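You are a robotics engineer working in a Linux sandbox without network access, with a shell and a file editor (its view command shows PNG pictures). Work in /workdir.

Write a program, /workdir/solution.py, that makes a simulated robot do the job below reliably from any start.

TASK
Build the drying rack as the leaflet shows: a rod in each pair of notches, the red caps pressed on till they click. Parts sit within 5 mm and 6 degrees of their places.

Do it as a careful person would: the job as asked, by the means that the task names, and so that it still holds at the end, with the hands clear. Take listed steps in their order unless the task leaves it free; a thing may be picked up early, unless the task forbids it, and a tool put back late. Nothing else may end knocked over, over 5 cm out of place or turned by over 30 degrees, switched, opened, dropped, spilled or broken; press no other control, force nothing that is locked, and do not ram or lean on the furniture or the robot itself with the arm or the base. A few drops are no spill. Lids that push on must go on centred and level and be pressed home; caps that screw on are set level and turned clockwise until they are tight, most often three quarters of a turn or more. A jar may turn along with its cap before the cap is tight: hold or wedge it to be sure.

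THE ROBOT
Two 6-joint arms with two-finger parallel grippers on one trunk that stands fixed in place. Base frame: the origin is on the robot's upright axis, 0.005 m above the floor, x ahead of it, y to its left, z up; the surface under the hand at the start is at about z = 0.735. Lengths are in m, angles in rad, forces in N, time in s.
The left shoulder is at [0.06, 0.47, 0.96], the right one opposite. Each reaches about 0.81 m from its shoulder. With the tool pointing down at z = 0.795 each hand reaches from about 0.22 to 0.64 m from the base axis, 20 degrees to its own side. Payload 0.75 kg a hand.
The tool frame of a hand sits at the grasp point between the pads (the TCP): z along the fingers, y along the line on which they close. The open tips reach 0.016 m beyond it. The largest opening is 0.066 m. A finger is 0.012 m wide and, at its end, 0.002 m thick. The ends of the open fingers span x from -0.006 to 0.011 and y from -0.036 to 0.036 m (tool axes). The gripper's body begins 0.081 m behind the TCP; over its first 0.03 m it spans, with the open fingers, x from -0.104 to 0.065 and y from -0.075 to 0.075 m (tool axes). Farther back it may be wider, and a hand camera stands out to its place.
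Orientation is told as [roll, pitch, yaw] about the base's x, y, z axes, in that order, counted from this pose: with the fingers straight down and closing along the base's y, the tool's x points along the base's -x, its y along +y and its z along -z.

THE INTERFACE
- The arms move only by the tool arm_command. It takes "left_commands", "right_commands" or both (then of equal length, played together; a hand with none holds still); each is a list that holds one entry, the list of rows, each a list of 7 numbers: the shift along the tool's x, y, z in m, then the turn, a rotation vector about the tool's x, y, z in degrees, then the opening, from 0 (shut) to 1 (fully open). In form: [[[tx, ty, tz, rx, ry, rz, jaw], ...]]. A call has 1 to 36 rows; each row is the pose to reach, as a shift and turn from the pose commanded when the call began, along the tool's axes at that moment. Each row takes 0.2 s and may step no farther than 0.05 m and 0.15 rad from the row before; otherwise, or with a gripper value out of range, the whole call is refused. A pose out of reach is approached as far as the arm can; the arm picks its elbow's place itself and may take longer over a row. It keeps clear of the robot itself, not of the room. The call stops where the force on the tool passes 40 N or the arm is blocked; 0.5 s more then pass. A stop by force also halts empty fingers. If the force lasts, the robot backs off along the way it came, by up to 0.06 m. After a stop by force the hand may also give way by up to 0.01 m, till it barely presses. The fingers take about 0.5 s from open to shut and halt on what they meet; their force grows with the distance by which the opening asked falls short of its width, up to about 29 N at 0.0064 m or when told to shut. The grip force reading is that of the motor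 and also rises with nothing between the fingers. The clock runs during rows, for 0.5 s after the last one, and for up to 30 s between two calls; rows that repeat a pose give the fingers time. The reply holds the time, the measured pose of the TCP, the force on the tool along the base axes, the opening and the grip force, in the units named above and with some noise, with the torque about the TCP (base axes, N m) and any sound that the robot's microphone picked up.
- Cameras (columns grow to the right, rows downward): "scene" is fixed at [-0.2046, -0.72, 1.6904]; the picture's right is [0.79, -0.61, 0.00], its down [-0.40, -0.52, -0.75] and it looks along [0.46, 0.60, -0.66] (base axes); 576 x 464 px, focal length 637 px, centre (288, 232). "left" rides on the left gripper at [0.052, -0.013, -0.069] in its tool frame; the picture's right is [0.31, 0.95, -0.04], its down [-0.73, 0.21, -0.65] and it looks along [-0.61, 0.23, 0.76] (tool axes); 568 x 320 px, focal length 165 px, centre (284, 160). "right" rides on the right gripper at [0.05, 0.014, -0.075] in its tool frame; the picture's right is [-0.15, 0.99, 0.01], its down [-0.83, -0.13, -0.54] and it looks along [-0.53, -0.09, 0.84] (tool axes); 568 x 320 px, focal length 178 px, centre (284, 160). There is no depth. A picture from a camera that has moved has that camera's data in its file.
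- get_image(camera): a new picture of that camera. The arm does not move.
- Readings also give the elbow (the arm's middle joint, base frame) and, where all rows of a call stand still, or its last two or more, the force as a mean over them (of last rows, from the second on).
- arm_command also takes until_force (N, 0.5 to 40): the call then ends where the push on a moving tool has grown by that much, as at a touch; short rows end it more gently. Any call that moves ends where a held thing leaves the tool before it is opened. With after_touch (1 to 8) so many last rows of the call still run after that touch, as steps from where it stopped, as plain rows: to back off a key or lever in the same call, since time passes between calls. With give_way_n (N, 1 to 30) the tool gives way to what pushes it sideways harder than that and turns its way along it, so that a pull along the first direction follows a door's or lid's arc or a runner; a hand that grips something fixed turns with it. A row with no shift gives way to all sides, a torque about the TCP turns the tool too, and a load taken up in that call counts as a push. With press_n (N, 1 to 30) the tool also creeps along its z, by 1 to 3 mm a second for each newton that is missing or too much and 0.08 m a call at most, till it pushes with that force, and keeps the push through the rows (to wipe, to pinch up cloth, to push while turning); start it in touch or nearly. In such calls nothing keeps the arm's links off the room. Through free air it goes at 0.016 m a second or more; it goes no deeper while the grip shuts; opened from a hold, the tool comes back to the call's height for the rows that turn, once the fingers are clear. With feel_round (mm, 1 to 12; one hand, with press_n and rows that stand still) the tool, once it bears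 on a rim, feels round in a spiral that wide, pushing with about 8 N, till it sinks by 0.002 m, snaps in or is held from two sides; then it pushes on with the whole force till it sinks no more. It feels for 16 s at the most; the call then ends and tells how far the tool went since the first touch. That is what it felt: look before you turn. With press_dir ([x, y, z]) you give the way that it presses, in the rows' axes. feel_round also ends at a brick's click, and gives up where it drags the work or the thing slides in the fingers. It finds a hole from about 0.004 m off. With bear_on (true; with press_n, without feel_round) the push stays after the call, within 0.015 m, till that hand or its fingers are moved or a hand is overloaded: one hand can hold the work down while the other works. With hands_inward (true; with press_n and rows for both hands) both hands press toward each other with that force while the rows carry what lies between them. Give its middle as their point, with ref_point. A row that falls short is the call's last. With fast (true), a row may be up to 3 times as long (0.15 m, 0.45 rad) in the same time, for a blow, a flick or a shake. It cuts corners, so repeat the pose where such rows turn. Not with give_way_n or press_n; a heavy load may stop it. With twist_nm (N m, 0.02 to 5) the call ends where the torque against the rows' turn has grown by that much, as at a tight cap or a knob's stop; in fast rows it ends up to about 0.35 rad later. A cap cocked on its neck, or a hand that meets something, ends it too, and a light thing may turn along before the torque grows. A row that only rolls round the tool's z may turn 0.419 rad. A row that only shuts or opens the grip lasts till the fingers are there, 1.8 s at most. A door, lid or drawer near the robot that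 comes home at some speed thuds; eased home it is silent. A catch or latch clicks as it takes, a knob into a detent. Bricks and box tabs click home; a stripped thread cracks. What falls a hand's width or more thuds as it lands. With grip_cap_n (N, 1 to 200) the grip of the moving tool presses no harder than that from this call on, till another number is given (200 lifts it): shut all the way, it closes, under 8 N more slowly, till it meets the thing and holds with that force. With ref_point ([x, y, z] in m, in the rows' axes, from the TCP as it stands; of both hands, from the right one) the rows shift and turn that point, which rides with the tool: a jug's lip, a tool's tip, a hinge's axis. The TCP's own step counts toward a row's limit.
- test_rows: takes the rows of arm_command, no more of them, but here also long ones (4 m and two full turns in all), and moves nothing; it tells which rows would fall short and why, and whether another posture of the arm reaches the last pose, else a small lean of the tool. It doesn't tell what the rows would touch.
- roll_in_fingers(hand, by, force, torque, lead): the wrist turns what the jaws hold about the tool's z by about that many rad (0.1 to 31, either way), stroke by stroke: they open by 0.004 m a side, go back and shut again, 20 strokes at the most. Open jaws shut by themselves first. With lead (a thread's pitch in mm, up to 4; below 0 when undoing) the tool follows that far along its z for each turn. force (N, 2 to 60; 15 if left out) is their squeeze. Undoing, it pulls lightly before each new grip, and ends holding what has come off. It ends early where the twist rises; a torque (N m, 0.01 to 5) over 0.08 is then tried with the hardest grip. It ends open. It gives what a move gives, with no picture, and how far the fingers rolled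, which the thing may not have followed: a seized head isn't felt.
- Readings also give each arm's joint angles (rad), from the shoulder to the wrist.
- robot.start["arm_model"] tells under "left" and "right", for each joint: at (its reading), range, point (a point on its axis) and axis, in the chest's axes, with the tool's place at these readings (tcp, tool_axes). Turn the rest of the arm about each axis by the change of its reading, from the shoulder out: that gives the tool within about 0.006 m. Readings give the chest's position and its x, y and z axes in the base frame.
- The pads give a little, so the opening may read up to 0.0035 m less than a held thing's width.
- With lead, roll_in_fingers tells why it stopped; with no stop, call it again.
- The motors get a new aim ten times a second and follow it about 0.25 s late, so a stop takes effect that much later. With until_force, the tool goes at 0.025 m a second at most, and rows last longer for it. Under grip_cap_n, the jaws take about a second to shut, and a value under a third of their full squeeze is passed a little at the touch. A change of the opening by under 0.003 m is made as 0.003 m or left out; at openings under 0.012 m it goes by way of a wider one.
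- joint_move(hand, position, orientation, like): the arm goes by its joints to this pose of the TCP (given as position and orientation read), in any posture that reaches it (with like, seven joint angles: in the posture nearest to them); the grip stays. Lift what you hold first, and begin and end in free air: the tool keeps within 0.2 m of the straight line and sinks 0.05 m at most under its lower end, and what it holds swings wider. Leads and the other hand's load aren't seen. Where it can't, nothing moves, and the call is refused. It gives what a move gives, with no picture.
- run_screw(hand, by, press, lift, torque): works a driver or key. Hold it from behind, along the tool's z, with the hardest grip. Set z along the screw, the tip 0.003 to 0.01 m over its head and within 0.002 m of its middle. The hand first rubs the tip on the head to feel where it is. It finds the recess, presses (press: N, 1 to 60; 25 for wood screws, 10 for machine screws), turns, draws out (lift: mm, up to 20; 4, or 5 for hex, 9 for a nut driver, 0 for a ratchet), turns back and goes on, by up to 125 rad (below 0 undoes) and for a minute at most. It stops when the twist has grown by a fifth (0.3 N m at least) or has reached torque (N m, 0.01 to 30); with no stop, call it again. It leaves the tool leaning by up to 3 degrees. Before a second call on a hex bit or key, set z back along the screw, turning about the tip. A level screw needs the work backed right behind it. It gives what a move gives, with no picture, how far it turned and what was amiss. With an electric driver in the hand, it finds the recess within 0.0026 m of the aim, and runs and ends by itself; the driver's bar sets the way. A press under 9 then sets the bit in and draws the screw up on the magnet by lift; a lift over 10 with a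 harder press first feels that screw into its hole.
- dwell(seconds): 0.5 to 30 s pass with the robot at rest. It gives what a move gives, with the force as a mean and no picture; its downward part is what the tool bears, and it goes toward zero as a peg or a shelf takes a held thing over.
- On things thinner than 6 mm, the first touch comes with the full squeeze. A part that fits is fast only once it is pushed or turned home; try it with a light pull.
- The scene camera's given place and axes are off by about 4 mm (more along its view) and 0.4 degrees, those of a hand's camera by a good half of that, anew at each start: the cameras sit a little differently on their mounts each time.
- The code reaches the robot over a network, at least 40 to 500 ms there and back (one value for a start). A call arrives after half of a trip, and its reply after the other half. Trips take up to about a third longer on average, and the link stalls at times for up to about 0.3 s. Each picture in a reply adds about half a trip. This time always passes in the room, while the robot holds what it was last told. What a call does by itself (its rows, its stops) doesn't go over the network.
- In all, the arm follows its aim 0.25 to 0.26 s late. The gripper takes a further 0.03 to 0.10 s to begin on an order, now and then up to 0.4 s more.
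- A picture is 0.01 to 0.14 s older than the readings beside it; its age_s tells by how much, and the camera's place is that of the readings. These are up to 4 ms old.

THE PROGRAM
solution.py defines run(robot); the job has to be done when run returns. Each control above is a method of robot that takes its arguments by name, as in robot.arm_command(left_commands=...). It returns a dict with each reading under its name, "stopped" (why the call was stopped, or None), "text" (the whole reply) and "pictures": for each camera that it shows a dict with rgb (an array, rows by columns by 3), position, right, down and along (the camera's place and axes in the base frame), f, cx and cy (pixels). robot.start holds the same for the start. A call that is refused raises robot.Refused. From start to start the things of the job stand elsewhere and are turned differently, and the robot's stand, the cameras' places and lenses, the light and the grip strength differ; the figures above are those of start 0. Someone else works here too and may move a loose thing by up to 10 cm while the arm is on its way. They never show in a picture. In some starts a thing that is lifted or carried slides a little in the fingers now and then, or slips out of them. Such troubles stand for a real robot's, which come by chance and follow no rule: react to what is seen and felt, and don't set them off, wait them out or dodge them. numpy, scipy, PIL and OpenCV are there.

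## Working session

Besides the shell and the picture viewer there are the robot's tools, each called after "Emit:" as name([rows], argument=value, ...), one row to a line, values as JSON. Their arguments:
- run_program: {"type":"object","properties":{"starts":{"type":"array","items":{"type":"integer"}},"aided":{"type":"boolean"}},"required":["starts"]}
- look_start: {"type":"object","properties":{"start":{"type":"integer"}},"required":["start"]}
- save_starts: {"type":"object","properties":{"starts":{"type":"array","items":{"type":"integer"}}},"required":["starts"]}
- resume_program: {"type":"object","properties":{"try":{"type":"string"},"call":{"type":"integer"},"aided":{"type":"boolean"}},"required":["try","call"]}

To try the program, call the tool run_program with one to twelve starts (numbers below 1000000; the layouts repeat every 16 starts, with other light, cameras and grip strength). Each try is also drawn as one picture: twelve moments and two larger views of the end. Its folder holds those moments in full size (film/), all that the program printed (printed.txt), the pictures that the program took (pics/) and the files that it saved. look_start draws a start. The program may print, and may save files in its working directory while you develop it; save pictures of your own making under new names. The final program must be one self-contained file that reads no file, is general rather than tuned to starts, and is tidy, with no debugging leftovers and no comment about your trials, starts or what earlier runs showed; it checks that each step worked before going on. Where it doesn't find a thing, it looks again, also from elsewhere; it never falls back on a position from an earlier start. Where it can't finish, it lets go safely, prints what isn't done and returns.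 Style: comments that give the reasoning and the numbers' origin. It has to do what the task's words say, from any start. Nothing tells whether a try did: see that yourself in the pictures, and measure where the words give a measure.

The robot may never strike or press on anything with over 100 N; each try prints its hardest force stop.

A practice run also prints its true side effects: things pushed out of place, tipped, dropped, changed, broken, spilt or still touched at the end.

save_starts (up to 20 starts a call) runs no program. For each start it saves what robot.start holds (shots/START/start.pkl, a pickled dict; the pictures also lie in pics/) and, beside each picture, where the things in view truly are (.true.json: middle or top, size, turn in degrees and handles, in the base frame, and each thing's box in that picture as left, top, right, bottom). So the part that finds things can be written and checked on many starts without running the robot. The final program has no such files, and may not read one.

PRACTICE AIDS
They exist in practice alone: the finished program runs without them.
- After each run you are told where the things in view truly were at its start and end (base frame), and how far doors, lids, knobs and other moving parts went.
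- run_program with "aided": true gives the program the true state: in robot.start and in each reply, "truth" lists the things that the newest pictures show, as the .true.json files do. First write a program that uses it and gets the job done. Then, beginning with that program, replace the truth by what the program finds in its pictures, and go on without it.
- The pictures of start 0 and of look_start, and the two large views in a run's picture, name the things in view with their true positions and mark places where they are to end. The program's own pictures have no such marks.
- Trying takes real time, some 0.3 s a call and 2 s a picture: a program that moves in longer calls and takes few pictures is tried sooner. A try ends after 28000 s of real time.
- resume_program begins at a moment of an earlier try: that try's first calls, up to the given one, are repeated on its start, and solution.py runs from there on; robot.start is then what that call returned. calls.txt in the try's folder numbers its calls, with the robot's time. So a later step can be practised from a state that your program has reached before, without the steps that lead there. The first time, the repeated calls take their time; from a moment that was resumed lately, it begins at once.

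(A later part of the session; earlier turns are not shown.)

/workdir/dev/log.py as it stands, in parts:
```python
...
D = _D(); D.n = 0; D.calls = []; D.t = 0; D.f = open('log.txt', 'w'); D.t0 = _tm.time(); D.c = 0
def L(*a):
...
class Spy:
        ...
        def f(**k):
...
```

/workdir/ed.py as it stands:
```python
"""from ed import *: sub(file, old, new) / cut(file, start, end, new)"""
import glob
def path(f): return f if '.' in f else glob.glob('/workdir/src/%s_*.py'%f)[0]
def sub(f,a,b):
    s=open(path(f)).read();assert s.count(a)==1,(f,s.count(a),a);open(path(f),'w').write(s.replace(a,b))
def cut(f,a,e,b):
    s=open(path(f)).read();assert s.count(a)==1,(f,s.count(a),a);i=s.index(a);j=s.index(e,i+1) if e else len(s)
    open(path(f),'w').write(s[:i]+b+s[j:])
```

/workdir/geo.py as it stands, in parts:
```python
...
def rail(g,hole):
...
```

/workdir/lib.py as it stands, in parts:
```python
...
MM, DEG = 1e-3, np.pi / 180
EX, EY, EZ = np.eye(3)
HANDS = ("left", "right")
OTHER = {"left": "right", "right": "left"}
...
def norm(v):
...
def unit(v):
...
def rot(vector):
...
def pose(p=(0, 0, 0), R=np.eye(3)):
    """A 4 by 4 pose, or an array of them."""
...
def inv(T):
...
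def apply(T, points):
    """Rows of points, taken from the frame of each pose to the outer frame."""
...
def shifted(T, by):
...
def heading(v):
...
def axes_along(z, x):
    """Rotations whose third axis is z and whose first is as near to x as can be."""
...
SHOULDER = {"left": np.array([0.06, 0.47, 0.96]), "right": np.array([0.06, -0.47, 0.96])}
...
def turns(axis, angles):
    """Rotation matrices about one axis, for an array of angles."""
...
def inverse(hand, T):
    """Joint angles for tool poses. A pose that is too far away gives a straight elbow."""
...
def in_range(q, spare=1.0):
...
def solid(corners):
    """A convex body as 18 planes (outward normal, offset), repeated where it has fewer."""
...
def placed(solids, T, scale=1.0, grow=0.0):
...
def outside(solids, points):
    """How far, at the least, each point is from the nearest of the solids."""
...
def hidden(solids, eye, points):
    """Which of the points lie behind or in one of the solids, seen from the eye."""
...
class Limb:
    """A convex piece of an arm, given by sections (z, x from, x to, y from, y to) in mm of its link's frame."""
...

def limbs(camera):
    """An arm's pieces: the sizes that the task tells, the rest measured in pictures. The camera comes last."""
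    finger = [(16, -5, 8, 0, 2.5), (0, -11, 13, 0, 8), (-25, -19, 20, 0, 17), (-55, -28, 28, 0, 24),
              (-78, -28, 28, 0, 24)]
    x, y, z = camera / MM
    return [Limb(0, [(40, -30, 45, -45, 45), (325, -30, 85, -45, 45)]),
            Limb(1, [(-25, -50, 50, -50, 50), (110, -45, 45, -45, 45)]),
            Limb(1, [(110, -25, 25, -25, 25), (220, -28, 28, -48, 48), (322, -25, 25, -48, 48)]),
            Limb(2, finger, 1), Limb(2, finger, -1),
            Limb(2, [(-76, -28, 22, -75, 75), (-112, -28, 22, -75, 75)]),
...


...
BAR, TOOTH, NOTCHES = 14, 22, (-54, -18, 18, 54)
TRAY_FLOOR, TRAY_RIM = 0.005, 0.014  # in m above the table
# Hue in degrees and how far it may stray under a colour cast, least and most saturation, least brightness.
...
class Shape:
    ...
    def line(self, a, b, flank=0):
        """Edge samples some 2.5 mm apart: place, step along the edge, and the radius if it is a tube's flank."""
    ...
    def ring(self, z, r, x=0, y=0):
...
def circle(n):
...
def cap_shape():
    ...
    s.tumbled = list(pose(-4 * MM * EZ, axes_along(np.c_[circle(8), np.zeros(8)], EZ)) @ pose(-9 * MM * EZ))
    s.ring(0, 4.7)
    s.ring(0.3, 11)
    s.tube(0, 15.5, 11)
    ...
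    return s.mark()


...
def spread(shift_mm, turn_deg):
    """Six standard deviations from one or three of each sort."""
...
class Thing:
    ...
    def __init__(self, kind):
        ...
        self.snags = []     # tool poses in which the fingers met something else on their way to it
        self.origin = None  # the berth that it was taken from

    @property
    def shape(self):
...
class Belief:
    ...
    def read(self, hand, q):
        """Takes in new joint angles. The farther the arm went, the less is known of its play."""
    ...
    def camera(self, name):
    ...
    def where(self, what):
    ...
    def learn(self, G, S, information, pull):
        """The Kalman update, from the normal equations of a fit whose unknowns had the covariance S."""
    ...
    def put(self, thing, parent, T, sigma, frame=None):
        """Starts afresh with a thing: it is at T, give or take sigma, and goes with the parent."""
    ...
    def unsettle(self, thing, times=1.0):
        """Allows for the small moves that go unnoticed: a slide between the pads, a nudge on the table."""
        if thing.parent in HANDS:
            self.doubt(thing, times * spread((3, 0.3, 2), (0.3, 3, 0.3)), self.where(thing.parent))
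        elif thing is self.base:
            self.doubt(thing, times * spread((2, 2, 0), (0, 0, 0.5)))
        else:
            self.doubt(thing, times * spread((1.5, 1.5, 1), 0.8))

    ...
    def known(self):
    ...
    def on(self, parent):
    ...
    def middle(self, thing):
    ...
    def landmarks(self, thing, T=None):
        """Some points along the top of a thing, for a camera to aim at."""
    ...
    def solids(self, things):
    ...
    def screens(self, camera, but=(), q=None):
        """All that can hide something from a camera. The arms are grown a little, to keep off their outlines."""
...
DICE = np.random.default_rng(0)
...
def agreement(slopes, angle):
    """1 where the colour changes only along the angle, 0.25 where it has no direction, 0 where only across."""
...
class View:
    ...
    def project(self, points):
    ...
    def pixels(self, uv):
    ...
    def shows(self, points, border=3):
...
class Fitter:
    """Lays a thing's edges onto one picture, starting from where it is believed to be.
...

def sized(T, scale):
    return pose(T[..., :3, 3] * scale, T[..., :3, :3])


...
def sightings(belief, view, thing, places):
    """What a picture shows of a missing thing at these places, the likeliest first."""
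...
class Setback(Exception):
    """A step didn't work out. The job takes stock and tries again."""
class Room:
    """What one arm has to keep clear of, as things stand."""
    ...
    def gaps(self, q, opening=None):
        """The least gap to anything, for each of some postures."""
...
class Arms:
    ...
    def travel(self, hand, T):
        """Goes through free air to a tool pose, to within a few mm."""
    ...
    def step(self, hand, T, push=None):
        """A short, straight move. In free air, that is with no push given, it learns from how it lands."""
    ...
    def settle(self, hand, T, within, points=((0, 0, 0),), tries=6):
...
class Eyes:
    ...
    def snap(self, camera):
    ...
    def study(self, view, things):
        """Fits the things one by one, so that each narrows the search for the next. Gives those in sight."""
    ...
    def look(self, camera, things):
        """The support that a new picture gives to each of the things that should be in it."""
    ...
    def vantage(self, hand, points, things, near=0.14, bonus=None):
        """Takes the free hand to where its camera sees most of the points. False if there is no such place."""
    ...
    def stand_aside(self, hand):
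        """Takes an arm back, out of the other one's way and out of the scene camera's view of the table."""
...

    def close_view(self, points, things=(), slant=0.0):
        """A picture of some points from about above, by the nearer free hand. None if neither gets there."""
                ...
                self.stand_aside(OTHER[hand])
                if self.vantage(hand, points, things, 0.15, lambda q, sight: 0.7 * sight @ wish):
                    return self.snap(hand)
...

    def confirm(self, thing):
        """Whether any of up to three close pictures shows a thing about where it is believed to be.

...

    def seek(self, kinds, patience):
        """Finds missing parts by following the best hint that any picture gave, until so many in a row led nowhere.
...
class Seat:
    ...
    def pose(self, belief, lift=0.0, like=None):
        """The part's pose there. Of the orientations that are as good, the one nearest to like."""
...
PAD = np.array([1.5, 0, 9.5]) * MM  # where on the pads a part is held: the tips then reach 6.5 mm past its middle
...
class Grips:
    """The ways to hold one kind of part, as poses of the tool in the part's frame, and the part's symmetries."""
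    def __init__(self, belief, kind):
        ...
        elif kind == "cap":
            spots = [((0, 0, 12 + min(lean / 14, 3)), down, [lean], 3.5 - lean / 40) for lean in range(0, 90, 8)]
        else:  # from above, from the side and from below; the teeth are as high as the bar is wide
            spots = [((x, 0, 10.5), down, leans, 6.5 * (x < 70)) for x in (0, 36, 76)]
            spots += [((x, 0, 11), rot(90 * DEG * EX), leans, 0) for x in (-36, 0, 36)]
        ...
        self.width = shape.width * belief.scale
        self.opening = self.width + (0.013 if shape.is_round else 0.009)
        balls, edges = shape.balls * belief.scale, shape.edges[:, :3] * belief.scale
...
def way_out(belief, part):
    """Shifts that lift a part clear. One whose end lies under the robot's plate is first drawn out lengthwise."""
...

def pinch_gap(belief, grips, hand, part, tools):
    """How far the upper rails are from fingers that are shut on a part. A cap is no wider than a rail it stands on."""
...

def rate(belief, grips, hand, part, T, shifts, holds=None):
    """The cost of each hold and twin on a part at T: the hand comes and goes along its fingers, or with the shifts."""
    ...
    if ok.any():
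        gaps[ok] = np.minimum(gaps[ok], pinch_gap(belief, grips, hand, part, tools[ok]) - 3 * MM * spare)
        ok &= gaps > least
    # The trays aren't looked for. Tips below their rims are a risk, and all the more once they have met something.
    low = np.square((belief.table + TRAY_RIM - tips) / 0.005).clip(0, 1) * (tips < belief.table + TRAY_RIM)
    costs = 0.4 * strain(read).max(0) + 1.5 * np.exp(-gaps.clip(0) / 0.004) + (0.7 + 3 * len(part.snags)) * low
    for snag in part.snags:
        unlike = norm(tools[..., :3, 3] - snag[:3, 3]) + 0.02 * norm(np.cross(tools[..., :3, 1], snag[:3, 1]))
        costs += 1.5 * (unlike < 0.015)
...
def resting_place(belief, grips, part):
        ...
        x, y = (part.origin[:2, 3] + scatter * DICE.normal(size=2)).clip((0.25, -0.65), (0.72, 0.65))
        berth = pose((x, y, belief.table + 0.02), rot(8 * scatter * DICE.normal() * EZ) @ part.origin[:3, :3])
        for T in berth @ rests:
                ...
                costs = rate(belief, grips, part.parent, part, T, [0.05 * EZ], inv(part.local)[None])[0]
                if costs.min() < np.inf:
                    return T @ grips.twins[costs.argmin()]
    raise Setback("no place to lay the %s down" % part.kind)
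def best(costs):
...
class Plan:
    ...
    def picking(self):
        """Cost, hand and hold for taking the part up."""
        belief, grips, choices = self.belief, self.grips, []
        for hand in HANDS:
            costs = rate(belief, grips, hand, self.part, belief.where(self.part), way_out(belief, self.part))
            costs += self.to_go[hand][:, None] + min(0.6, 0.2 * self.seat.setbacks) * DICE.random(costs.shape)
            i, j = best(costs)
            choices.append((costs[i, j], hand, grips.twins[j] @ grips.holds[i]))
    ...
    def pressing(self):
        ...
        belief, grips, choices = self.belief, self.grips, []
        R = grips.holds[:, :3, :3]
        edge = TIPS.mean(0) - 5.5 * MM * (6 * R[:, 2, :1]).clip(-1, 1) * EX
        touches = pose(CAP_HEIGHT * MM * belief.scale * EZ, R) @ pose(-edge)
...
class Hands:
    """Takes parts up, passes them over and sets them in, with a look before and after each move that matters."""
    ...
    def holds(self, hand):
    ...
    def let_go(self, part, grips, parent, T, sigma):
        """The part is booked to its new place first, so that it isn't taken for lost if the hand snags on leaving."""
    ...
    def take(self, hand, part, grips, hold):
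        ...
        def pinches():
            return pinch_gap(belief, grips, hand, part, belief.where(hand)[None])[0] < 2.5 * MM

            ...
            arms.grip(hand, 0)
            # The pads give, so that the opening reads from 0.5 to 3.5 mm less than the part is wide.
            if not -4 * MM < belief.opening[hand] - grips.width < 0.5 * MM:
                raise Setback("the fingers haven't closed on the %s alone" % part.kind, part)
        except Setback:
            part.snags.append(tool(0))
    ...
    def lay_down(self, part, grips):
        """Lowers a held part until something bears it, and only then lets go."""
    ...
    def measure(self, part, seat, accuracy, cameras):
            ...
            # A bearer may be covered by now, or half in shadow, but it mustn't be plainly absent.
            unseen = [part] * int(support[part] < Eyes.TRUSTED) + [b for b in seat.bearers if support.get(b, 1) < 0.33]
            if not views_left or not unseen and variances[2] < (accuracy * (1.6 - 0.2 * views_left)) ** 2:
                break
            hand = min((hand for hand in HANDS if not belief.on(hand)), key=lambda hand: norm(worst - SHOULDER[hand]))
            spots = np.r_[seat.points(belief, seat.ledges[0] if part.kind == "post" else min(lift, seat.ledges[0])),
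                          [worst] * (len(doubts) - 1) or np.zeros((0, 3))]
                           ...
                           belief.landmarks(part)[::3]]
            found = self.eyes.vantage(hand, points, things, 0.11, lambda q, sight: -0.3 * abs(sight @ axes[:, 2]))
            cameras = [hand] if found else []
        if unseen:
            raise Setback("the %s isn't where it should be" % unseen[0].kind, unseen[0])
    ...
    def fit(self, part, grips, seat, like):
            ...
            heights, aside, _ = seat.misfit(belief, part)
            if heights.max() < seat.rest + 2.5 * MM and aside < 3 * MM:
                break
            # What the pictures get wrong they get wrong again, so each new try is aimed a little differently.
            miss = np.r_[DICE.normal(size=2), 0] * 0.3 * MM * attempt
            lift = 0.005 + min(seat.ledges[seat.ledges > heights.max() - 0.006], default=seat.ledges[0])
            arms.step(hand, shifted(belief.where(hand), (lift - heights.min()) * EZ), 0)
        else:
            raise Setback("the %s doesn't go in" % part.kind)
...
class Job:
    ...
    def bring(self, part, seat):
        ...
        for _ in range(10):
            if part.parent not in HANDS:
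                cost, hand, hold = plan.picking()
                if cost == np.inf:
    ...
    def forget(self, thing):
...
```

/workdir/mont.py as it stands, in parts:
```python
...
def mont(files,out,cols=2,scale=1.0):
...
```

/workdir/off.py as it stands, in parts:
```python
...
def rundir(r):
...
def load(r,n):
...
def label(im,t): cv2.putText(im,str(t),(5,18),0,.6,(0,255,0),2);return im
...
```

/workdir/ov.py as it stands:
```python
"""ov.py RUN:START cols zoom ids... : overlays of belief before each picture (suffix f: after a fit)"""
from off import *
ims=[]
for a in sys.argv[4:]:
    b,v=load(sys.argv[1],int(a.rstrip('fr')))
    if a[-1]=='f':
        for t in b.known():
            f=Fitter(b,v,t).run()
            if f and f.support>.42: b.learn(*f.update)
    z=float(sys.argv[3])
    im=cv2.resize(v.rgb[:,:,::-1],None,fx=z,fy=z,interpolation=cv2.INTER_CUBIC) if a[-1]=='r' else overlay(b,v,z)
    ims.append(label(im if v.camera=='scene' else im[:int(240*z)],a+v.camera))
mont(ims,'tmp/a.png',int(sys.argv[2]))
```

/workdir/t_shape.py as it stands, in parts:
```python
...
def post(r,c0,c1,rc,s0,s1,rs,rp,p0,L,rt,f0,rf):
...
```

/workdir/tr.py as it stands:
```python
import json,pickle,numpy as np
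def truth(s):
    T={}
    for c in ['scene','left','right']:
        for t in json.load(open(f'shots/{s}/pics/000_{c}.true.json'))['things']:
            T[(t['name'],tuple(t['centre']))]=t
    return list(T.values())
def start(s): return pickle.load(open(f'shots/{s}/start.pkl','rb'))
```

```bash
cd /workdir && ./lg 19 98 440 580 'travel|scene|see ' | grep -E "measured|SETBACK|SEAT|z11[0-9]" | cut -c1-130; ./lg 19 98 334 345 | cut -c1-130; ./lg 19 104 535 566 'step' | cut -c1-150; OMP_NUM_THREADS=1 python ov.py 19:98 2 1.4 130f 131f
```

```text
451 measured teal1 h [75.3 59.3] aside 3.3 turn 6.2 sd [.3 .9 .5 .5 .3 .3]
457 measured teal1 h [85.6 85.9] aside 1.9 turn .2 sd [.3 .7 .4 .4 .3 .3]
472 measured teal1 h [76.7 74.7] aside 2.4 turn 1.0 sd [.4 .8 .4 .5 .4 .4]
480 measured teal1 h [85.7 85.7] aside 1.4 turn .1 sd [.4 .7 .4 .5 .3 .4]
491 step l z117.8 off [-.8 .6 2.0 .1 -.1 .2] push .1 F [1.0 -.2 .6] o19.6
492 step l z117.8 off [-2.0 .5 -3.2 .1 .6 .5] push .1 F [-1.4 -.2 11.3] o19.6
493 step l z118.0 off [-1.8 .9 -2.5 -.1 .4 .2] push 1.6 F [-1.8 3.7 6.3] o19.6
494 step l z117.9 off [-1.6 .7 -2.5 0 .3 .4] push 3.0 F [.5 -2.4 8.4] o19.6
495 step l z118.8 off [-.6 -.3 -.9 .1 0 0] push 0 F [-1.4 2.9 -.8] o19.6
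497 measured teal1 h [1.6 .6] aside 3.0 turn 1.0 sd [.5 1.0 .6 .5 .5 .3]
508 measured teal1 h [85.6 86.2] aside 2.0 turn .3 sd [.3 .9 .5 .3 .2 .2]
518 measured teal1 h [77.4 77.0] aside 3.1 turn .7 sd [.3 1.0 .4 .4 .3 .3]
525 measured teal1 h [84.5 84.6] aside 1.6 turn .1 sd [.2 .7 .4 .3 .2 .3]
535 measured teal1 h [78.3 76.6] aside 1.1 turn .6 sd [.3 .7 .5 .4 .2 .3]
536 SETBACK in fit the teal rail doesn't go in
541 SEAT 4 teal rail [44.3 5.8 83.9] base [395.4 165.9 738.5] 113.6 scale .9411
546 measured teal1 h [136.1 135.1] aside 1.6 turn .5 sd [.4 .7 .4 .5 .4 .5]
550 measured teal1 h [111.5 111.3] aside .9 turn .3 sd [.4 .6 .4 .4 .3 .4]
564 step l z118.0 off [-.6 -.3 1.2 -.2 -.1 .4] push 0 F [-1.0 .9 .2] o19.6
565 step l z117.5 off [-.9 .1 -2.6 -.3 .3 .4] push 0 F [-1.1 2.2 4.6] o19.6
566 step l z117.4 off [-.7 .3 -2.4 -.2 .4 .5] push 1.5 F [0 .6 6.8] o19.6
567 step l z117.3 off [-1.1 1.0 -2.3 -.3 .2 .4] push 3.0 F [-1.9 3.8 8.6] o19.6
568 step l z117.6 off [-.3 -.2 -.3 -.1 .1 .1] push 0 F [-.2 .8 2.4] o19.6
570 measured teal1 h [1.9 .5] aside 1.9 turn .8 sd [.5 1.1 .6 .6 .6 .3]
571 step l z117.3 off [0 -.6 0 -.1 0 0] push 0 F [-1.3 -.5 1.9] o19.6
577 measured teal1 h [-.2 -.3] aside .6 turn .2 sd [.4 .6 .4 .5 .5 .4] 
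577 SEAT 5 teal rail [34.8 27.4 84.1] base [395.1 166.2 738.6] 113.6 scale .9412
334 see v108 left  base0 .72/729(.1,.1)
335 see v109 scene  base0 .79/382(.1,0)
336 travel l vantage [26.4 19.2 90.8] q [-1.2 .1 2.1 .5 1.0 .3] off 2.1
337 see v110 left  base0 .79/940(1.6,.3) post18 .80/540(1.5,.6)
337 measured post18 h [.9] aside .6 turn .5 sd [.5 .4 .6] 
337 SEAT 4 teal rail [44.2 5.8 83.9] base [395.2 166.2 738.2] 113.6 scale .9423
337 TAKE left teal1 at[34  0 17] z[-.3 -.  -1. ] x[ 1.  -.  -.3] toolz [.1 -.3 -1.0]
338 travel l take [32.6 -8.7 82.2] q [-1.1 .9 .9 -.1 1.0 .2] off 1.5
339 see v111 left  teal1 .86/937(2.4,.9)
341 step l z53.7 off [1.8 -1.3 1.2 .1 0 -.2]  F [-1.8 3.7 .6] o29.6
342 step l z54.5 off [.2 1.2 .4 .1 0 -.2]  F [-2.6 4.4 1.5] o29.6
343 see v112 left  teal1 .84/1116(.6,.2)
344 step l z51.9 off [1.4 -2.8 3.3 -.8 -.3 .1]  F [3.3 -5.3 -1.1] o29.6
345 step l z56.4 off [-.2 .4 -1.2 .1 -.2 .2]  F [-.5 -.6 -1.4] o29.6
535 see v162 left  rod11 .99/227(.1,0)
539 took o10.0 grip 31.2
541 FIT left rod11
542 travel l fit [57.7 -7.2 90.2] q [-.9 1.0 .9 1.8 .4 2.8] off 4.5
543 see v163 scene  base0 .74/512(1.2,.2) teal1 .54/401(.3,.7) teal2 .48/255(.8,.4) rod11 .68/331(1.9,2.3)
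544 see v164 left  base0 .94/439(1.5,.2) rod11 .98/70(.6,.4)
545 travel r vantage [54.0 -35.9 96.0] q [-.1 .6 1.4 1.0 1.5 2.6] off 2.9
547 see v165 right  base0 .71/838(.8,.2) teal1 .59/474(.6,.3) teal2 .41/332(1.0,.2) rod11 .57/270(.7,.3)
548 travel r vantage [49.2 -33.5 94.6] q [-.1 .3 1.9 1.3 1.2 1.8] off 1.5
549 see v166 right  base0 .77/821(.9,.1) teal1 .61/602(.5,.6) teal2 .36/342(.9,.1) rod11 .54/250(.8,.2)
550 travel r vantage [59.5 -35.4 92.1] q [-.1 .9 1.4 1.6 1.6 1.6] off 2.1
551 see v167 right  base0 .72/461(.8,.1) teal1 .57/402(.8,.1) teal2 .33/257(.8,.1) rod11 .52/227(.8,.1)
551 measured rod11 h [43.2 42.4] aside 8.7 turn 2.7 sd [.7 .6 1.1 .3 .5 .3]
554 see v168 left  base0 .99/315(.7,.1) rod11 .97/75(.1,.2)
555 see v169 right  base0 .72/457(.1,0) teal1 .55/329(.2,.1) teal2 .26/194(.1,0) rod11 .60/208(.4,.1)
556 travel r vantage [58.2 -35.7 90.7] q [-.2 .9 1.4 1.5 1.6 2.1] off 1.8
557 see v170 right  base0 .67/633(.5,.1) teal1 .40/268(.4,.1) teal2 .31/210(.4,.1) rod11 .59/219(.6,.1)
558 travel r vantage [57.9 -33.8 89.5] q [-.1 1.0 1.2 1.4 1.7 1.3] off 1.8
559 see v171 right  base0 .62/693(.4,.1) teal1 .62/310(.3,.1) teal2 .31/256(.2,.1) rod11 .72/212(.3,.1)
560 travel r vantage [47.2 -32.5 93.9] q [-.1 .3 2.0 1.3 1.2 2.7] off 1.9
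561 see v172 right  base0 .66/507(.7,.2) teal1 .57/542(.3,.1) teal2 .32/177(.9,.2) rod11 .58/232(.7,.1)
561 SETBACK in measure the teal rail isn't where it should be
561 STOCK
563 travel r stand_aside [40.7 -55.9 101.9] q [-.2 0 1.7 0 1.5 2.5] off 1.4
565 travel l stand_aside [53.9 59.2 98.7] q [.3 .5 1.1 0 1.6 2.5] off 2.2
566 see v173 scene  base0 .73/776(.4,.1)
566 see v173 scene  teal1 .59/425(.4,.2) teal2 .56/427(.3,.6) yell3 .63/482(1.1,.1) yell4 .74/487(1.1,.1) cap5 .79/76(1.3,.1) cap6 .87/77(1.3,.1) cap7
```

View /workdir/tmp/a.png

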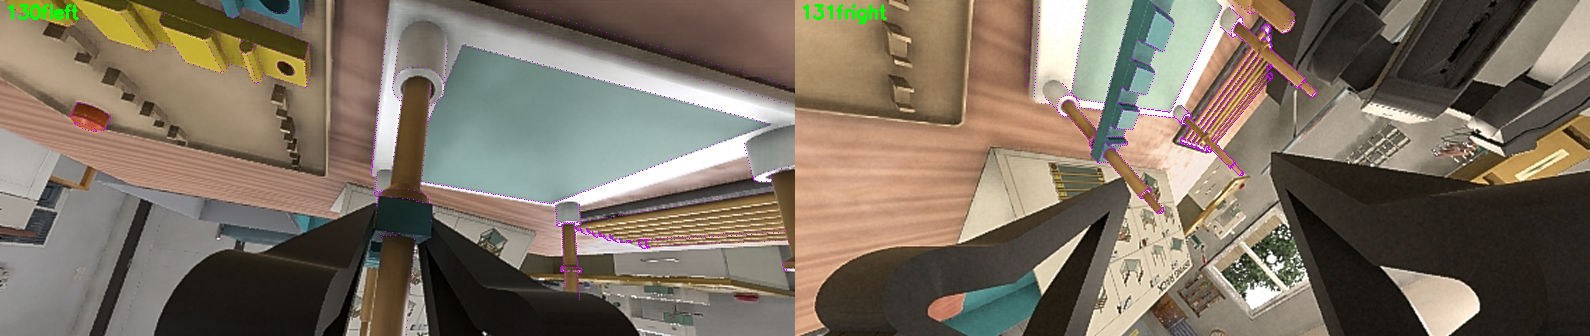

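```bash
cd /workdir && OMP_NUM_THREADS=1 python zv.py 19:104 2 100 3 169r 169f 172f
```

```text
(no output)
```

View /workdir/tmp/a.png

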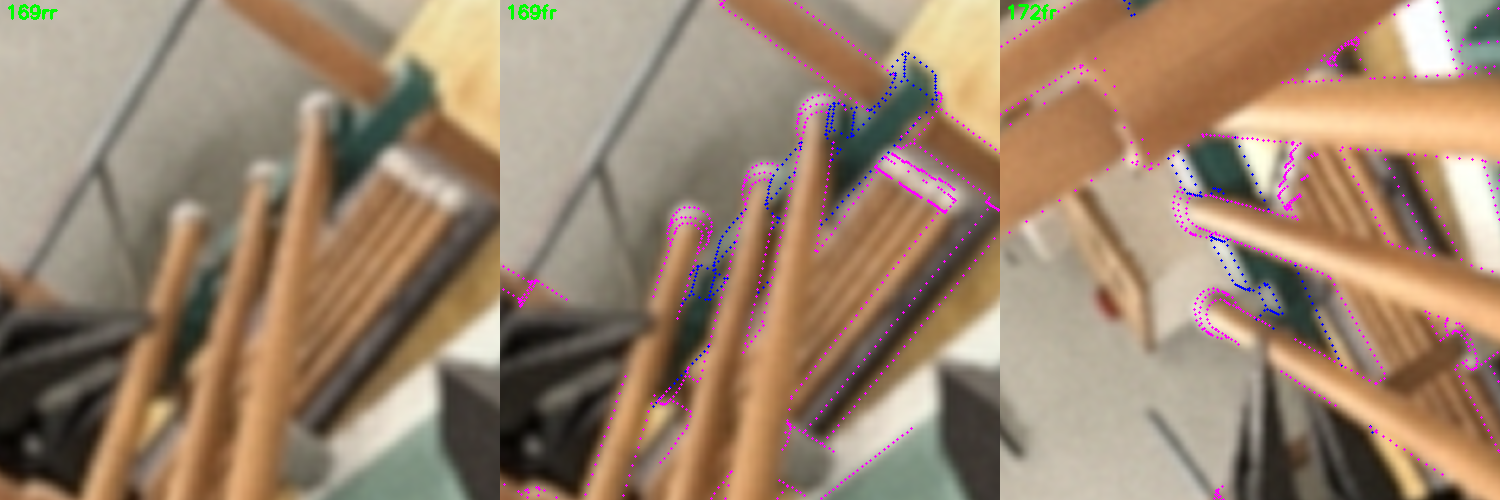

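```bash
cd /workdir && cat > e1.py <<'EOF'
from ed import *
# --- parts
sub('c','''    s.ring(0, 4.7)
''','''    s.tumbled.append(pose(7 * MM * EZ, rot(np.pi * EX)))
    s.ring(0, 4.7)
''')
sub('c','TRAY_FLOOR, TRAY_RIM = 0.005, 0.014 ','TRAY_FLOOR, TRAY_RIM = 0.005, 0.014 ')
sub('d','''        self.origin = None  # the berth that it was taken from
''','''        self.origin = None  # the berth that it was taken from
        self.rims = None    # points on the tray's rim beside it, if that was looked for
''')
# --- eyes
sub('g','def close_view(self, points, things=(), slant=0.0):','def close_view(self, points, things=(), slant=0.0, near=0.15):')
sub('g','self.vantage(hand, points, things, 0.15, lambda','self.vantage(hand, points, things, near, lambda')
cut('g','''    def confirm(self''','''    def seek(''','''    def confirm(self, thing, least):
        """Whether one of three close pictures gives a thing that much support. In the rack it may be hidden in all."""
        self.belief.unsettle(thing)
        covered = built_in = thing.parent is self.belief.base
        for _ in range(3):
            view = self.close_view(self.belief.landmarks(thing), [thing], 0.8)
            fit = view and self.study(view, dict.fromkeys([self.belief.base, thing])).get(thing)
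            if fit and fit.support > least and (built_in or fit.weakest > 0.25):
                return True
            covered &= not fit
        return covered

    def inspect(self, cap):
        """Looks closely at a loose cap. How it lies hardly shows from afar, and it may stand hard by the tray's rim."""
        belief = self.belief
        view = self.close_view(belief.middle(cap) + np.c_[0.025 * circle(12), np.zeros(12)], [cap], 0.25, 0.1)
        belief.unsettle(cap)
        fit = view and self.study(view, [cap]).get(cap)
        if not fit:
            return
        T, place = belief.where(cap), pose(np.r_[belief.middle(cap)[:2], belief.table + 0.02])
        if fit.support < 0.75:
            cap.parent = None
            better = [rival for rival in sightings(belief, view, cap, [place]) if rival.support > fit.support + 0.07]
            fit = max([fit, *better], key=lambda fit: fit.support)
            belief.put(cap, "table", fit.pose if better else T, spread(1.5, 2))
        if fit.support < 0.55:
            raise Setback("the cap isn't where it was seen", cap)
        cap.rims = rims_beside(belief, view, cap)

''')
sub('e','''def sized(T, scale):''','''def rims_beside(belief, view, cap):
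    """Points round a cap, at the height of a tray's rim, where the picture has an edge. The trays' floors are plain."""
    rings = (np.linspace(0.012, 0.034, 12)[:, None, None] * circle(60)).reshape(-1, 2)
    points = belief.middle(cap) + np.c_[rings, np.full(len(rings), MM)]
    C = belief.camera(view.camera)[0]
    local = apply(inv(C), points)
    x, y = view.pixels(view.project(local))
    points = points[view.shows(local) & (view.slopes[y, x, 0] > 40 + view.grain)]
    return points[~hidden(placed(belief.screens(view.camera), pose(), 1, 2.5 * MM), C[:3, 3], 2 * points - C[:3, 3])]


def sized(T, scale):''')
# --- plan
sub('i','''for lean in range(0, 90, 8)]
''','''for lean in range(0, 90, 8)]
            spots += [((0, 0, 5), down, (134, 142), 0)]  # for one that lies on its head
''')
cut('i','def pinch_gap(','def rate(','''def jaw_gap(tools, opening, points):
    """How far some points are from the fingers' ends and from the space between them."""
    jaws = solid([(x * MM, side * (opening / 2 + y * MM), z * MM)
                  for z, *xs, _, y in FINGER[:3] for x in xs for side in (-1, 1)])
    nearest = points[np.argsort(norm(points - tools[:, :3, 3].mean(0)))[:150]]
    return np.array([outside(jaws[None], local).min(initial=Room.FAR) for local in apply(inv(tools), nearest)])


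def pinch_gap(belief, grips, part, tools):
    """How far the upper rails are from fingers that hold a cap. It is no wider than they are."""
    rails = [rail for rail in belief.on(belief.base) if rail.kind == "yellow rail" and part.kind == "cap"]
    edges = [apply(belief.where(rail), rail.shape.edges[:, :3] * belief.scale) for rail in rails]
    return jaw_gap(tools, grips.width - 3 * MM, np.concatenate(edges)) if rails else np.full(len(tools), Room.FAR)


''')
sub('i','pinch_gap(belief, grips, hand, part, tools[ok])','pinch_gap(belief, grips, part, tools[ok])')
sub('j','pinch_gap(belief, grips, hand, part, belief','pinch_gap(belief, grips, part, belief')
sub('i','''    # The trays aren't looked for. Tips below their rims are a risk, and all the more once they have met something.
''','''    # Tips below the trays' rims are a risk, and all the more where a rim was seen or they have met something.
''')
sub('i','''    for snag in part.snags:
''','''    if ok.any() and part.rims is not None:
        costs[ok] += (3 - jaw_gap(tools[ok], grips.opening, part.rims) / MM).clip(0)
    for snag in part.snags:
''')
sub('i','''            costs += self.to_go[hand][:, None] + min(0.6, 0.2 * self.seat.setbacks) * DICE.random(costs.shape)
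''','''            # No hold takes a cap from its head to its post. It is laid on its side first.
            to_go = grips.effort if self.part.kind == "cap" and T[2, 2] < -0.7 else self.to_go[hand]
            costs += to_go[:, None] + min(0.6, 0.2 * self.seat.setbacks) * DICE.random(costs.shape)
''')
sub('i','''        belief, grips, choices = self.belief, self.grips, []
        for hand in HANDS:
            costs = rate(belief, grips, hand, self.part, belief.where(self.part), way_out''','''        belief, grips, T, choices = self.belief, self.grips, self.belief.where(self.part), []
        for hand in HANDS:
            costs = rate(belief, grips, hand, self.part, T, way_out''')
sub('i','''        R = grips.holds[:, :3, :3]
''','''        R = grips.holds[grips.holds[:, 2, 2] < 0, :3, :3]
''')
sub('i','''        berth = pose((x, y, belief.table + 0.02), rot(''','''        z = belief.table + 0.02 + min(scatter, 0.02)  # higher, if the part has slid and the tips stand out below it
        berth = pose((x, y, z), rot(''')
sub('i','''                if costs.min() < np.inf:
                    return T @ grips''','''                if costs.min() < 5 + 100 * scatter:
                    return T @ grips''')
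sub('b','''    finger = [(16, -5, 8, 0, 2.5), (0, -11, 13, 0, 8), (-25, -19, 20, 0, 17), (-55, -28, 28, 0, 24),
              (-78, -28, 28, 0, 24)]
''','')
sub('b','Limb(2, finger, 1), Limb(2, finger, -1),','Limb(2, FINGER, 1), Limb(2, FINGER, -1),')
sub('b','''def limbs(camera):''','''FINGER = [(16, -5, 8, 0, 2.5), (0, -11, 13, 0, 8), (-25, -19, 20, 0, 17), (-55, -28, 28, 0, 24), (-78, -28, 28, 0, 24)]


def limbs(camera):''')
# --- hands
sub('j','''            # The pads give, so that the opening reads from 0.5 to 3.5 mm less than the part is wide.
            if not -4 * MM < belief.opening[hand] - grips.width < 0.5 * MM:
                raise Setback("the fingers haven't closed on the %s alone" % part.kind, part)
''','''            # On a full grip the pads give by 1 to 2 mm, on a bare edge by more. The task allows for up to 3.5 mm.
            if not -0.5 * MM < grips.width - belief.opening[hand] < np.clip(len(part.snags), 2.4, 4) * MM:
                raise Setback("the fingers haven't closed squarely on the %s" % part.kind, part)
''')
sub('j','''            hand = min((hand for hand in HANDS if not belief.on(hand)), key=lambda hand: norm(worst - SHOULDER[hand]))
''','')
sub('j','''            found = self.eyes.vantage(hand, points, things, 0.11, lambda q, sight: -0.3 * abs(sight @ axes[:, 2]))
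            cameras = [hand] if found else []
''','''            cameras = []
            for hand in self.eyes.free_hands(worst):
                if self.eyes.vantage(hand, points, things, 0.11, lambda q, sight: -0.3 * abs(sight @ axes[:, 2])):
                    cameras = [hand]
                    break
''')
sub('j','support.get(b, 1) < 0.33]','support.get(b, 1) < 0.25]')
cut('g','''    def close_view(''','''    def confirm(''','''    def free_hands(self, point):
        """The hands that hold nothing, the nearer one to a point first."""
        free = [hand for hand in HANDS if not self.belief.on(hand)]
        return sorted(free, key=lambda hand: norm(point - SHOULDER[hand]))

    def close_view(self, points, things=(), slant=0.0, near=0.15):
        """A picture of some points from about above, by the nearer free hand. None if neither gets there."""
        wish = unit(slant * np.r_[unit(DICE.normal(size=2)), 0] - EZ)
        for hand in self.free_hands(points.mean(0)):
            self.stand_aside(OTHER[hand])
            if self.vantage(hand, points, things, near, lambda q, sight: 0.7 * sight @ wish):
                return self.snap(hand)
        return None

''')
sub('j','''            if heights.max() < seat.rest + 2.5 * MM and aside < 3 * MM:
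                break
''','''            # An end that is held a little high settles by itself, and far down a guide there's no way but the right one.
            down = heights.min() < seat.rest + 2.5 * MM and heights.max() < seat.rest + 4.5 * MM
            if down and aside < 3 * MM + 0.03 * seat.ledges[-1]:
                break
''')
sub('j','''            arms.step(hand, shifted(belief.where(hand), (lift - heights.min()) * EZ), 0)
''','''            if heights.max() < seat.ledges[-1] - 0.03 and aside < 5 * MM:
                lift = heights.max() + 0.01
            arms.step(hand, shifted(belief.where(hand), (lift - heights.min()) * EZ), 0)
''')
# --- job
sub('k','''            if part.parent not in HANDS:
                cost, hand''','''            if part.parent == "table" and part.kind == "cap":
                self.eyes.inspect(part)
            if part.parent not in HANDS:
                cost, hand''')
sub('k','''            if thing.parent in HANDS:
                belief.unsettle(thing, 3)
            elif thing.is_known and not eyes.confirm(thing):
                self.forget(thing)
''','''            # What bears other parts is covered and shaded by them, and they show that it is there.
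            bears = any(seat.part and thing in seat.bearers for seat in self.seats)
            if thing.parent in HANDS:
                belief.unsettle(thing, 3)
                if eyes.look(thing.parent, [thing]).get(thing, 0) < eyes.TRUSTED:
                    self.hands.lay_down(thing, self.grips[thing.kind])
            elif thing.is_known and not eyes.confirm(thing, 0.25 if bears else 0.48):
                self.forget(thing)
''')
EOF
python e1.py; cat > t_rim2.py <<'EOF'
from off import *
import re
ims=[]
for run in sys.argv[1:]:
    log=open(rundir(run)+'/log.txt').read();seen=set()
    for m in re.finditer(r'find v(\d+) cap (cap.*)',log):
        n=int(m[1])
        for c in re.findall(r'cap(\d)\[',m[2]):
            if c in seen: continue
            seen.add(c)
            b,_=load(run,n+1);_,v=load(run,n);b.read(v.camera,inverse(v.camera,v.given@inv(b.mount[v.camera])))
            t=b.things[int(c)];b.unsettle(t);f=Fitter(b,v,t).run();b.learn(*f.update)
            R=rims_beside(b,v,t);m0=b.middle(t)
            g=np.mgrid[-45:45:180j,-45:45:180j].transpose(1,2,0)*MM
            P=np.dstack([g+m0[:2],np.full((180,180),m0[2]+.001)])
            uv=v.project(apply(inv(b.camera(v.camera)[0]),P.reshape(-1,3))).reshape(180,180,2).astype(np.float32)
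            im=cv2.remap(v.rgb[:,:,::-1].copy(),uv,None,cv2.INTER_CUBIC)
            for p in (R-m0)[:,:2]*2000+90: cv2.circle(im,(int(p[1]),int(p[0])),1,(255,0,0),-1)
            t.rims=R;G=Grips(b,'cap')
            for o in b.known():
                if o.kind not in('cap','base'): o.parent=None
            cs=rate(b,G,'right',t,b.where(t),way_out(b,t))+G.effort[:,None];i,j=best(cs);T=b.where(t)@G.twins[j]@G.holds[i]
            for s in(-1,1):
                q=(apply(T,[(-.005,s*(G.opening/2+.001),.016),(.008,s*(G.opening/2+.001),.016)])-m0)[:,1::-1]*2000+90;cv2.line(im,tuple(map(int,q[0])),tuple(map(int,q[1])),(0,255,0),4)
            ims.append(label(im,'%.1f z%d'%(cs[i,j],apply(G.holds[i],[PAD])[0,2]/MM)))
mont(ims,'tmp/a.png',8)
EOF
OMP_NUM_THREADS=1 python t_rim2.py 19:104 19:102 19:110 19:96 16:86 16:93 15:72 14:53
```

```text
(no output)
```

View /workdir/tmp/a.png

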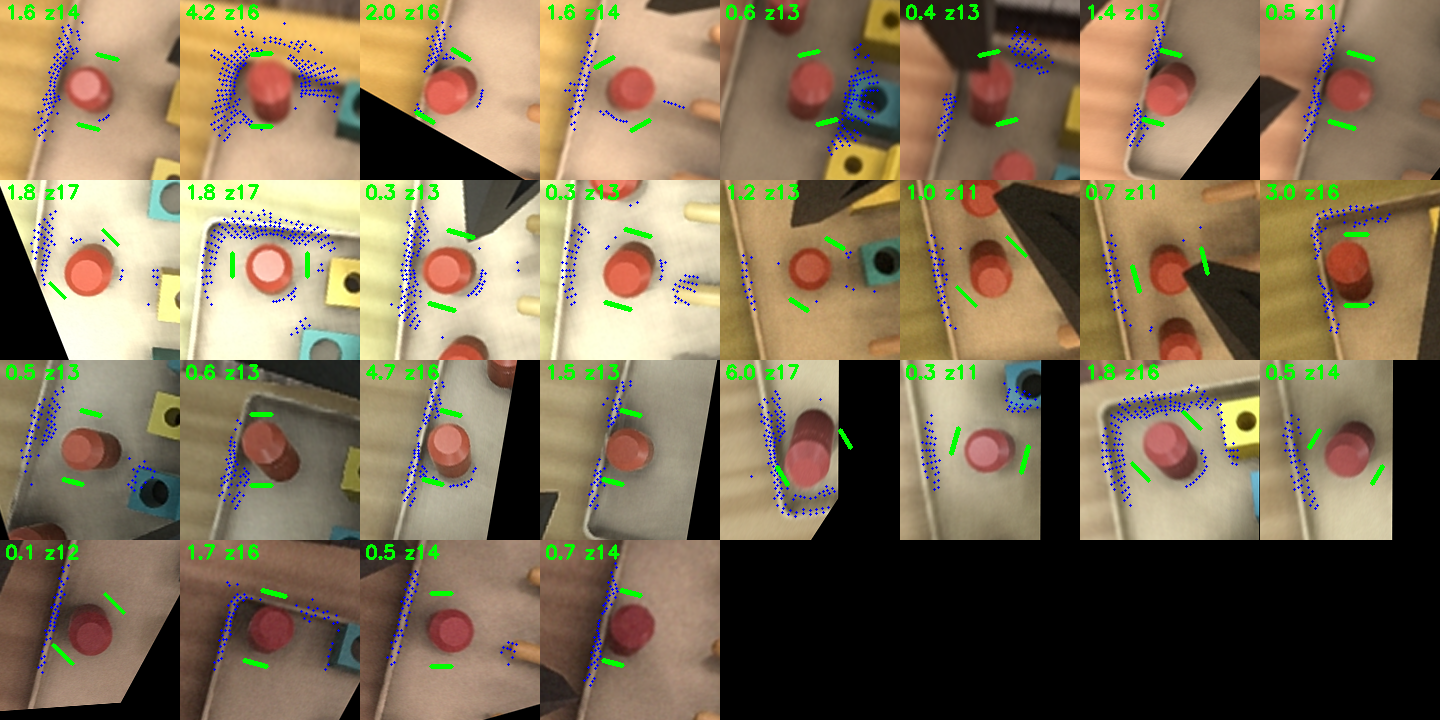

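```bash
cd /workdir && cat > e1.py <<'EOF'
from ed import *
cut('e','def rims_beside(','def sized(','''def rims_beside(belief, view, cap):
    """Points on the rims that run past a cap: at most two straight edges at their height. The trays' floors are plain."""
    angles = np.arange(0, 360, 4) * DEG
    lines = np.mgrid[0.012:0.03:19j, -0.024:0.024:17j, MM:MM:1j].reshape(3, -1).T
    points = apply(pose(belief.middle(cap), turns(EZ, angles)), lines).reshape(-1, 19, 17, 3)
    C = belief.camera(view.camera)[0]
    body = placed(belief.solids([cap]), pose(), 1, 2 * MM)
    seen = ~hidden(body, C[:3, 3], 2 * points.reshape(-1, 3) - C[:3, 3]).reshape(points.shape[:3])
    uv = view.project(apply(inv(C), points))
    x, y = view.pixels(uv)
    slopes, across = view.slopes[y, x], heading((uv[:, :, -1:] - uv[:, :, :1]).T).T + np.pi / 2
    worth = agreement(slopes, across) ** 2 * slopes[..., 0] / (slopes[..., 0] + 20 + view.grain)
    scores, rims = (worth * seen).sum(-1) / (seen.sum(-1) + 1), [np.zeros((0, 3))]
    for _ in range(2):
        i, j = np.unravel_index(scores.argmax(), scores.shape)
        if scores[i, j] > 0.27:
            rims.append(points[i, np.argmax(scores[i] > 0.75 * scores[i, j])])  # its inner edge
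        scores[abs(np.cos(angles - angles[i])) > 0.15] = 0  # the other one is square to it
    return np.concatenate(rims)


''')
EOF
python e1.py; OMP_NUM_THREADS=1 python t_rim2.py 19:104 19:102 19:110 19:96 16:86 16:93 15:72 14:53 15:74 15:78
```

```text
(no output)
```

View /workdir/tmp/a.png

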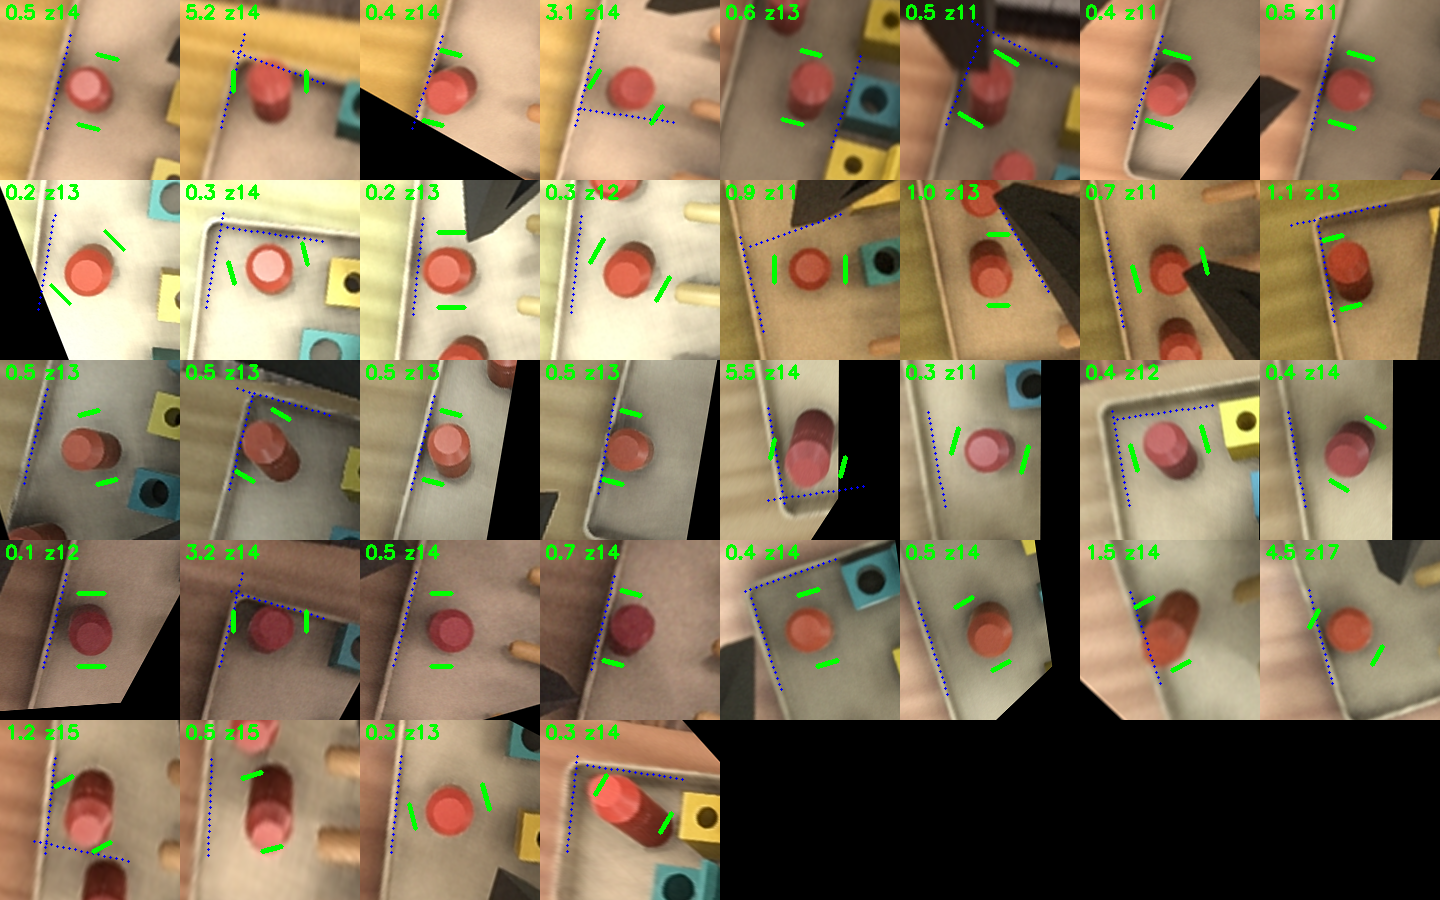

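```bash
cd /workdir && cat > e1.py <<'EOF'
from ed import *
sub('e','MM:MM:1j]','0.002:0.002:1j]')
sub('e','"""Points on the rims that run past a cap: at most two straight edges at their height. The trays\' floors are plain."""','"""Points on the rims that run past a cap: up to two straight edges at their height. A tray\'s floor is plain."""')
sub('i','(0.013 if shape.is_round else 0.009)','(0.013 if shape.paint == "wood" else 0.009)')
sub('i','''costs[ok] += (3 - jaw_gap(tools[ok], grips.opening, part.rims) / MM).clip(0)''','''costs[ok] += (3 - jaw_gap(tools[ok], grips.opening, part.rims) / MM).clip(0) * (0.5 + low[ok])''')
EOF
python e1.py; OMP_NUM_THREADS=1 python t_rim2.py 19:104 16:93 15:72 15:74 16:86 19:96
cat > dev/flip.py <<'EOF'
# test only: lays the first cap on its head, the second on its side
_fit0 = Hands.fit
D.flips = 0
def _fit(self, part, grips, seat, like):
    if part.kind == 'cap' and D.flips < 2:
        D.flips += 1
        S = part.shape; keep = S.lying, S.tumbled
        S.lying, S.tumbled = [], (keep[1][:-1] if D.flips == 1 else keep[1][-1:])
        if D.flips == 2:
            part.origin = pose((0.5, -0.45, 0.76))
            try:
                b = self.belief; hand = part.parent
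                # turn it over as far as can be, and let go a little above the tray
                best_ = None
                for _ in range(4000):
                    R = axes_along(-EZ + 0.35 * DICE.normal(size=3), DICE.normal(size=3))
                    T = pose(np.r_[D.spot + 0.02 * DICE.normal(size=2), b.table + 0.034], R); tool = T @ inv(part.local); q = inverse(hand, tool)
                    if in_range(q) and (best_ is None or R[2, 2] < best_[0]) and Room(b, hand, [part]).gaps(q)[0] > 0.002: best_ = R[2, 2], T, tool
                L('FLIP', best_[0]); _, T, tool = best_
                self.arms.travel(hand, shifted(tool, 0.05 * EZ)); self.arms.settle(hand, tool, 2 * MM)
                self.let_go(part, grips, 'table', pose(np.r_[T[:2, 3], b.table + 0.005]), spread(4, 3))
            finally: S.lying, S.tumbled = keep
        else:
            D.spot = np.mean([t.origin[:2, 3] for t in self.belief.things if 'rail' in t.kind or t.kind == 'post'], 0); part.origin = pose((*D.spot, 0.76))
            try: self.lay_down(part, grips)
            finally: S.lying, S.tumbled = keep
        part.parent = None
        raise Setback('test of a tumbled cap')
    _fit0(self, part, grips, seat, like)
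Hands.fit = _fit
EOF
grep -n "SEAT 1[2-5]" runs/019_start{104,110}/log.txt | cut -c1-80 | head -20
```

```text
runs/019_start104/log.txt:895:[ 806  1095] SEAT 13 cap [69.5 -8.0 93.2] base [56
runs/019_start104/log.txt:917:[ 828  1141] SEAT 13 cap [69.5 -8.0 93.2] base [56
runs/019_start104/log.txt:941:[ 846  1169] SEAT 13 cap [69.5 -8.0 93.2] base [56
runs/019_start104/log.txt:1025:[ 926  1267] SEAT 15 cap [57.1 -28.3 93.2] base [
runs/019_start104/log.txt:1097:[ 999  1382] SEAT 12 cap [56.1 0.3 93.3] base [56
runs/019_start104/log.txt:1154:[1053  1454] SEAT 14 cap [43.7 -20.3 93.2] base [
runs/019_start104/log.txt:1196:[1089  1518] SEAT 14 cap [43.6 -20.2 93.3] base [
runs/019_start104/log.txt:1340:[1214  1659] SEAT 14 cap [43.7 -20.2 93.5] base [
runs/019_start104/log.txt:1495:[1347  1800] SEAT 14 cap [43.8 -20.3 93.4] base [
runs/019_start104/log.txt:1647:[1483  1967] SEAT 14 cap [43.7 -20.2 93.5] base [
runs/019_start104/log.txt:1799:[1616  2119] SEAT 14 cap [43.8 -20.1 93.4] base [
runs/019_start104/log.txt:1843:[1650  2184] SEAT 14 cap [43.8 -20.2 93.5] base [
runs/019_start104/log.txt:1861:[1662  2224] SEAT 14 cap [43.8 -20.2 93.4] base [
runs/019_start104/log.txt:1885:[1679  2257] SEAT 14 cap [43.8 -20.1 93.5] base [
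runs/019_start104/log.txt:1918:[1706  2303] SEAT 14 cap [43.8 -20.1 93.5] base [
runs/019_start104/log.txt:1933:[1718  2322] SEAT 14 cap [43.9 -20.1 93.5] base [
runs/019_start110/log.txt:878:[ 786   991] SEAT 14 cap [64.1 9.7 95.1] base [546
runs/019_start110/log.txt:897:[ 803  1023] SEAT 14 cap [64.1 9.7 95.1] base [546
runs/019_start110/log.txt:982:[ 885  1127] SEAT 12 cap [62.4 -16.4 95.0] base [5
runs/019_start110/log.txt:1040:[ 941  1194] SEAT 15 cap [47.0 10.8 95.1] base [5
```

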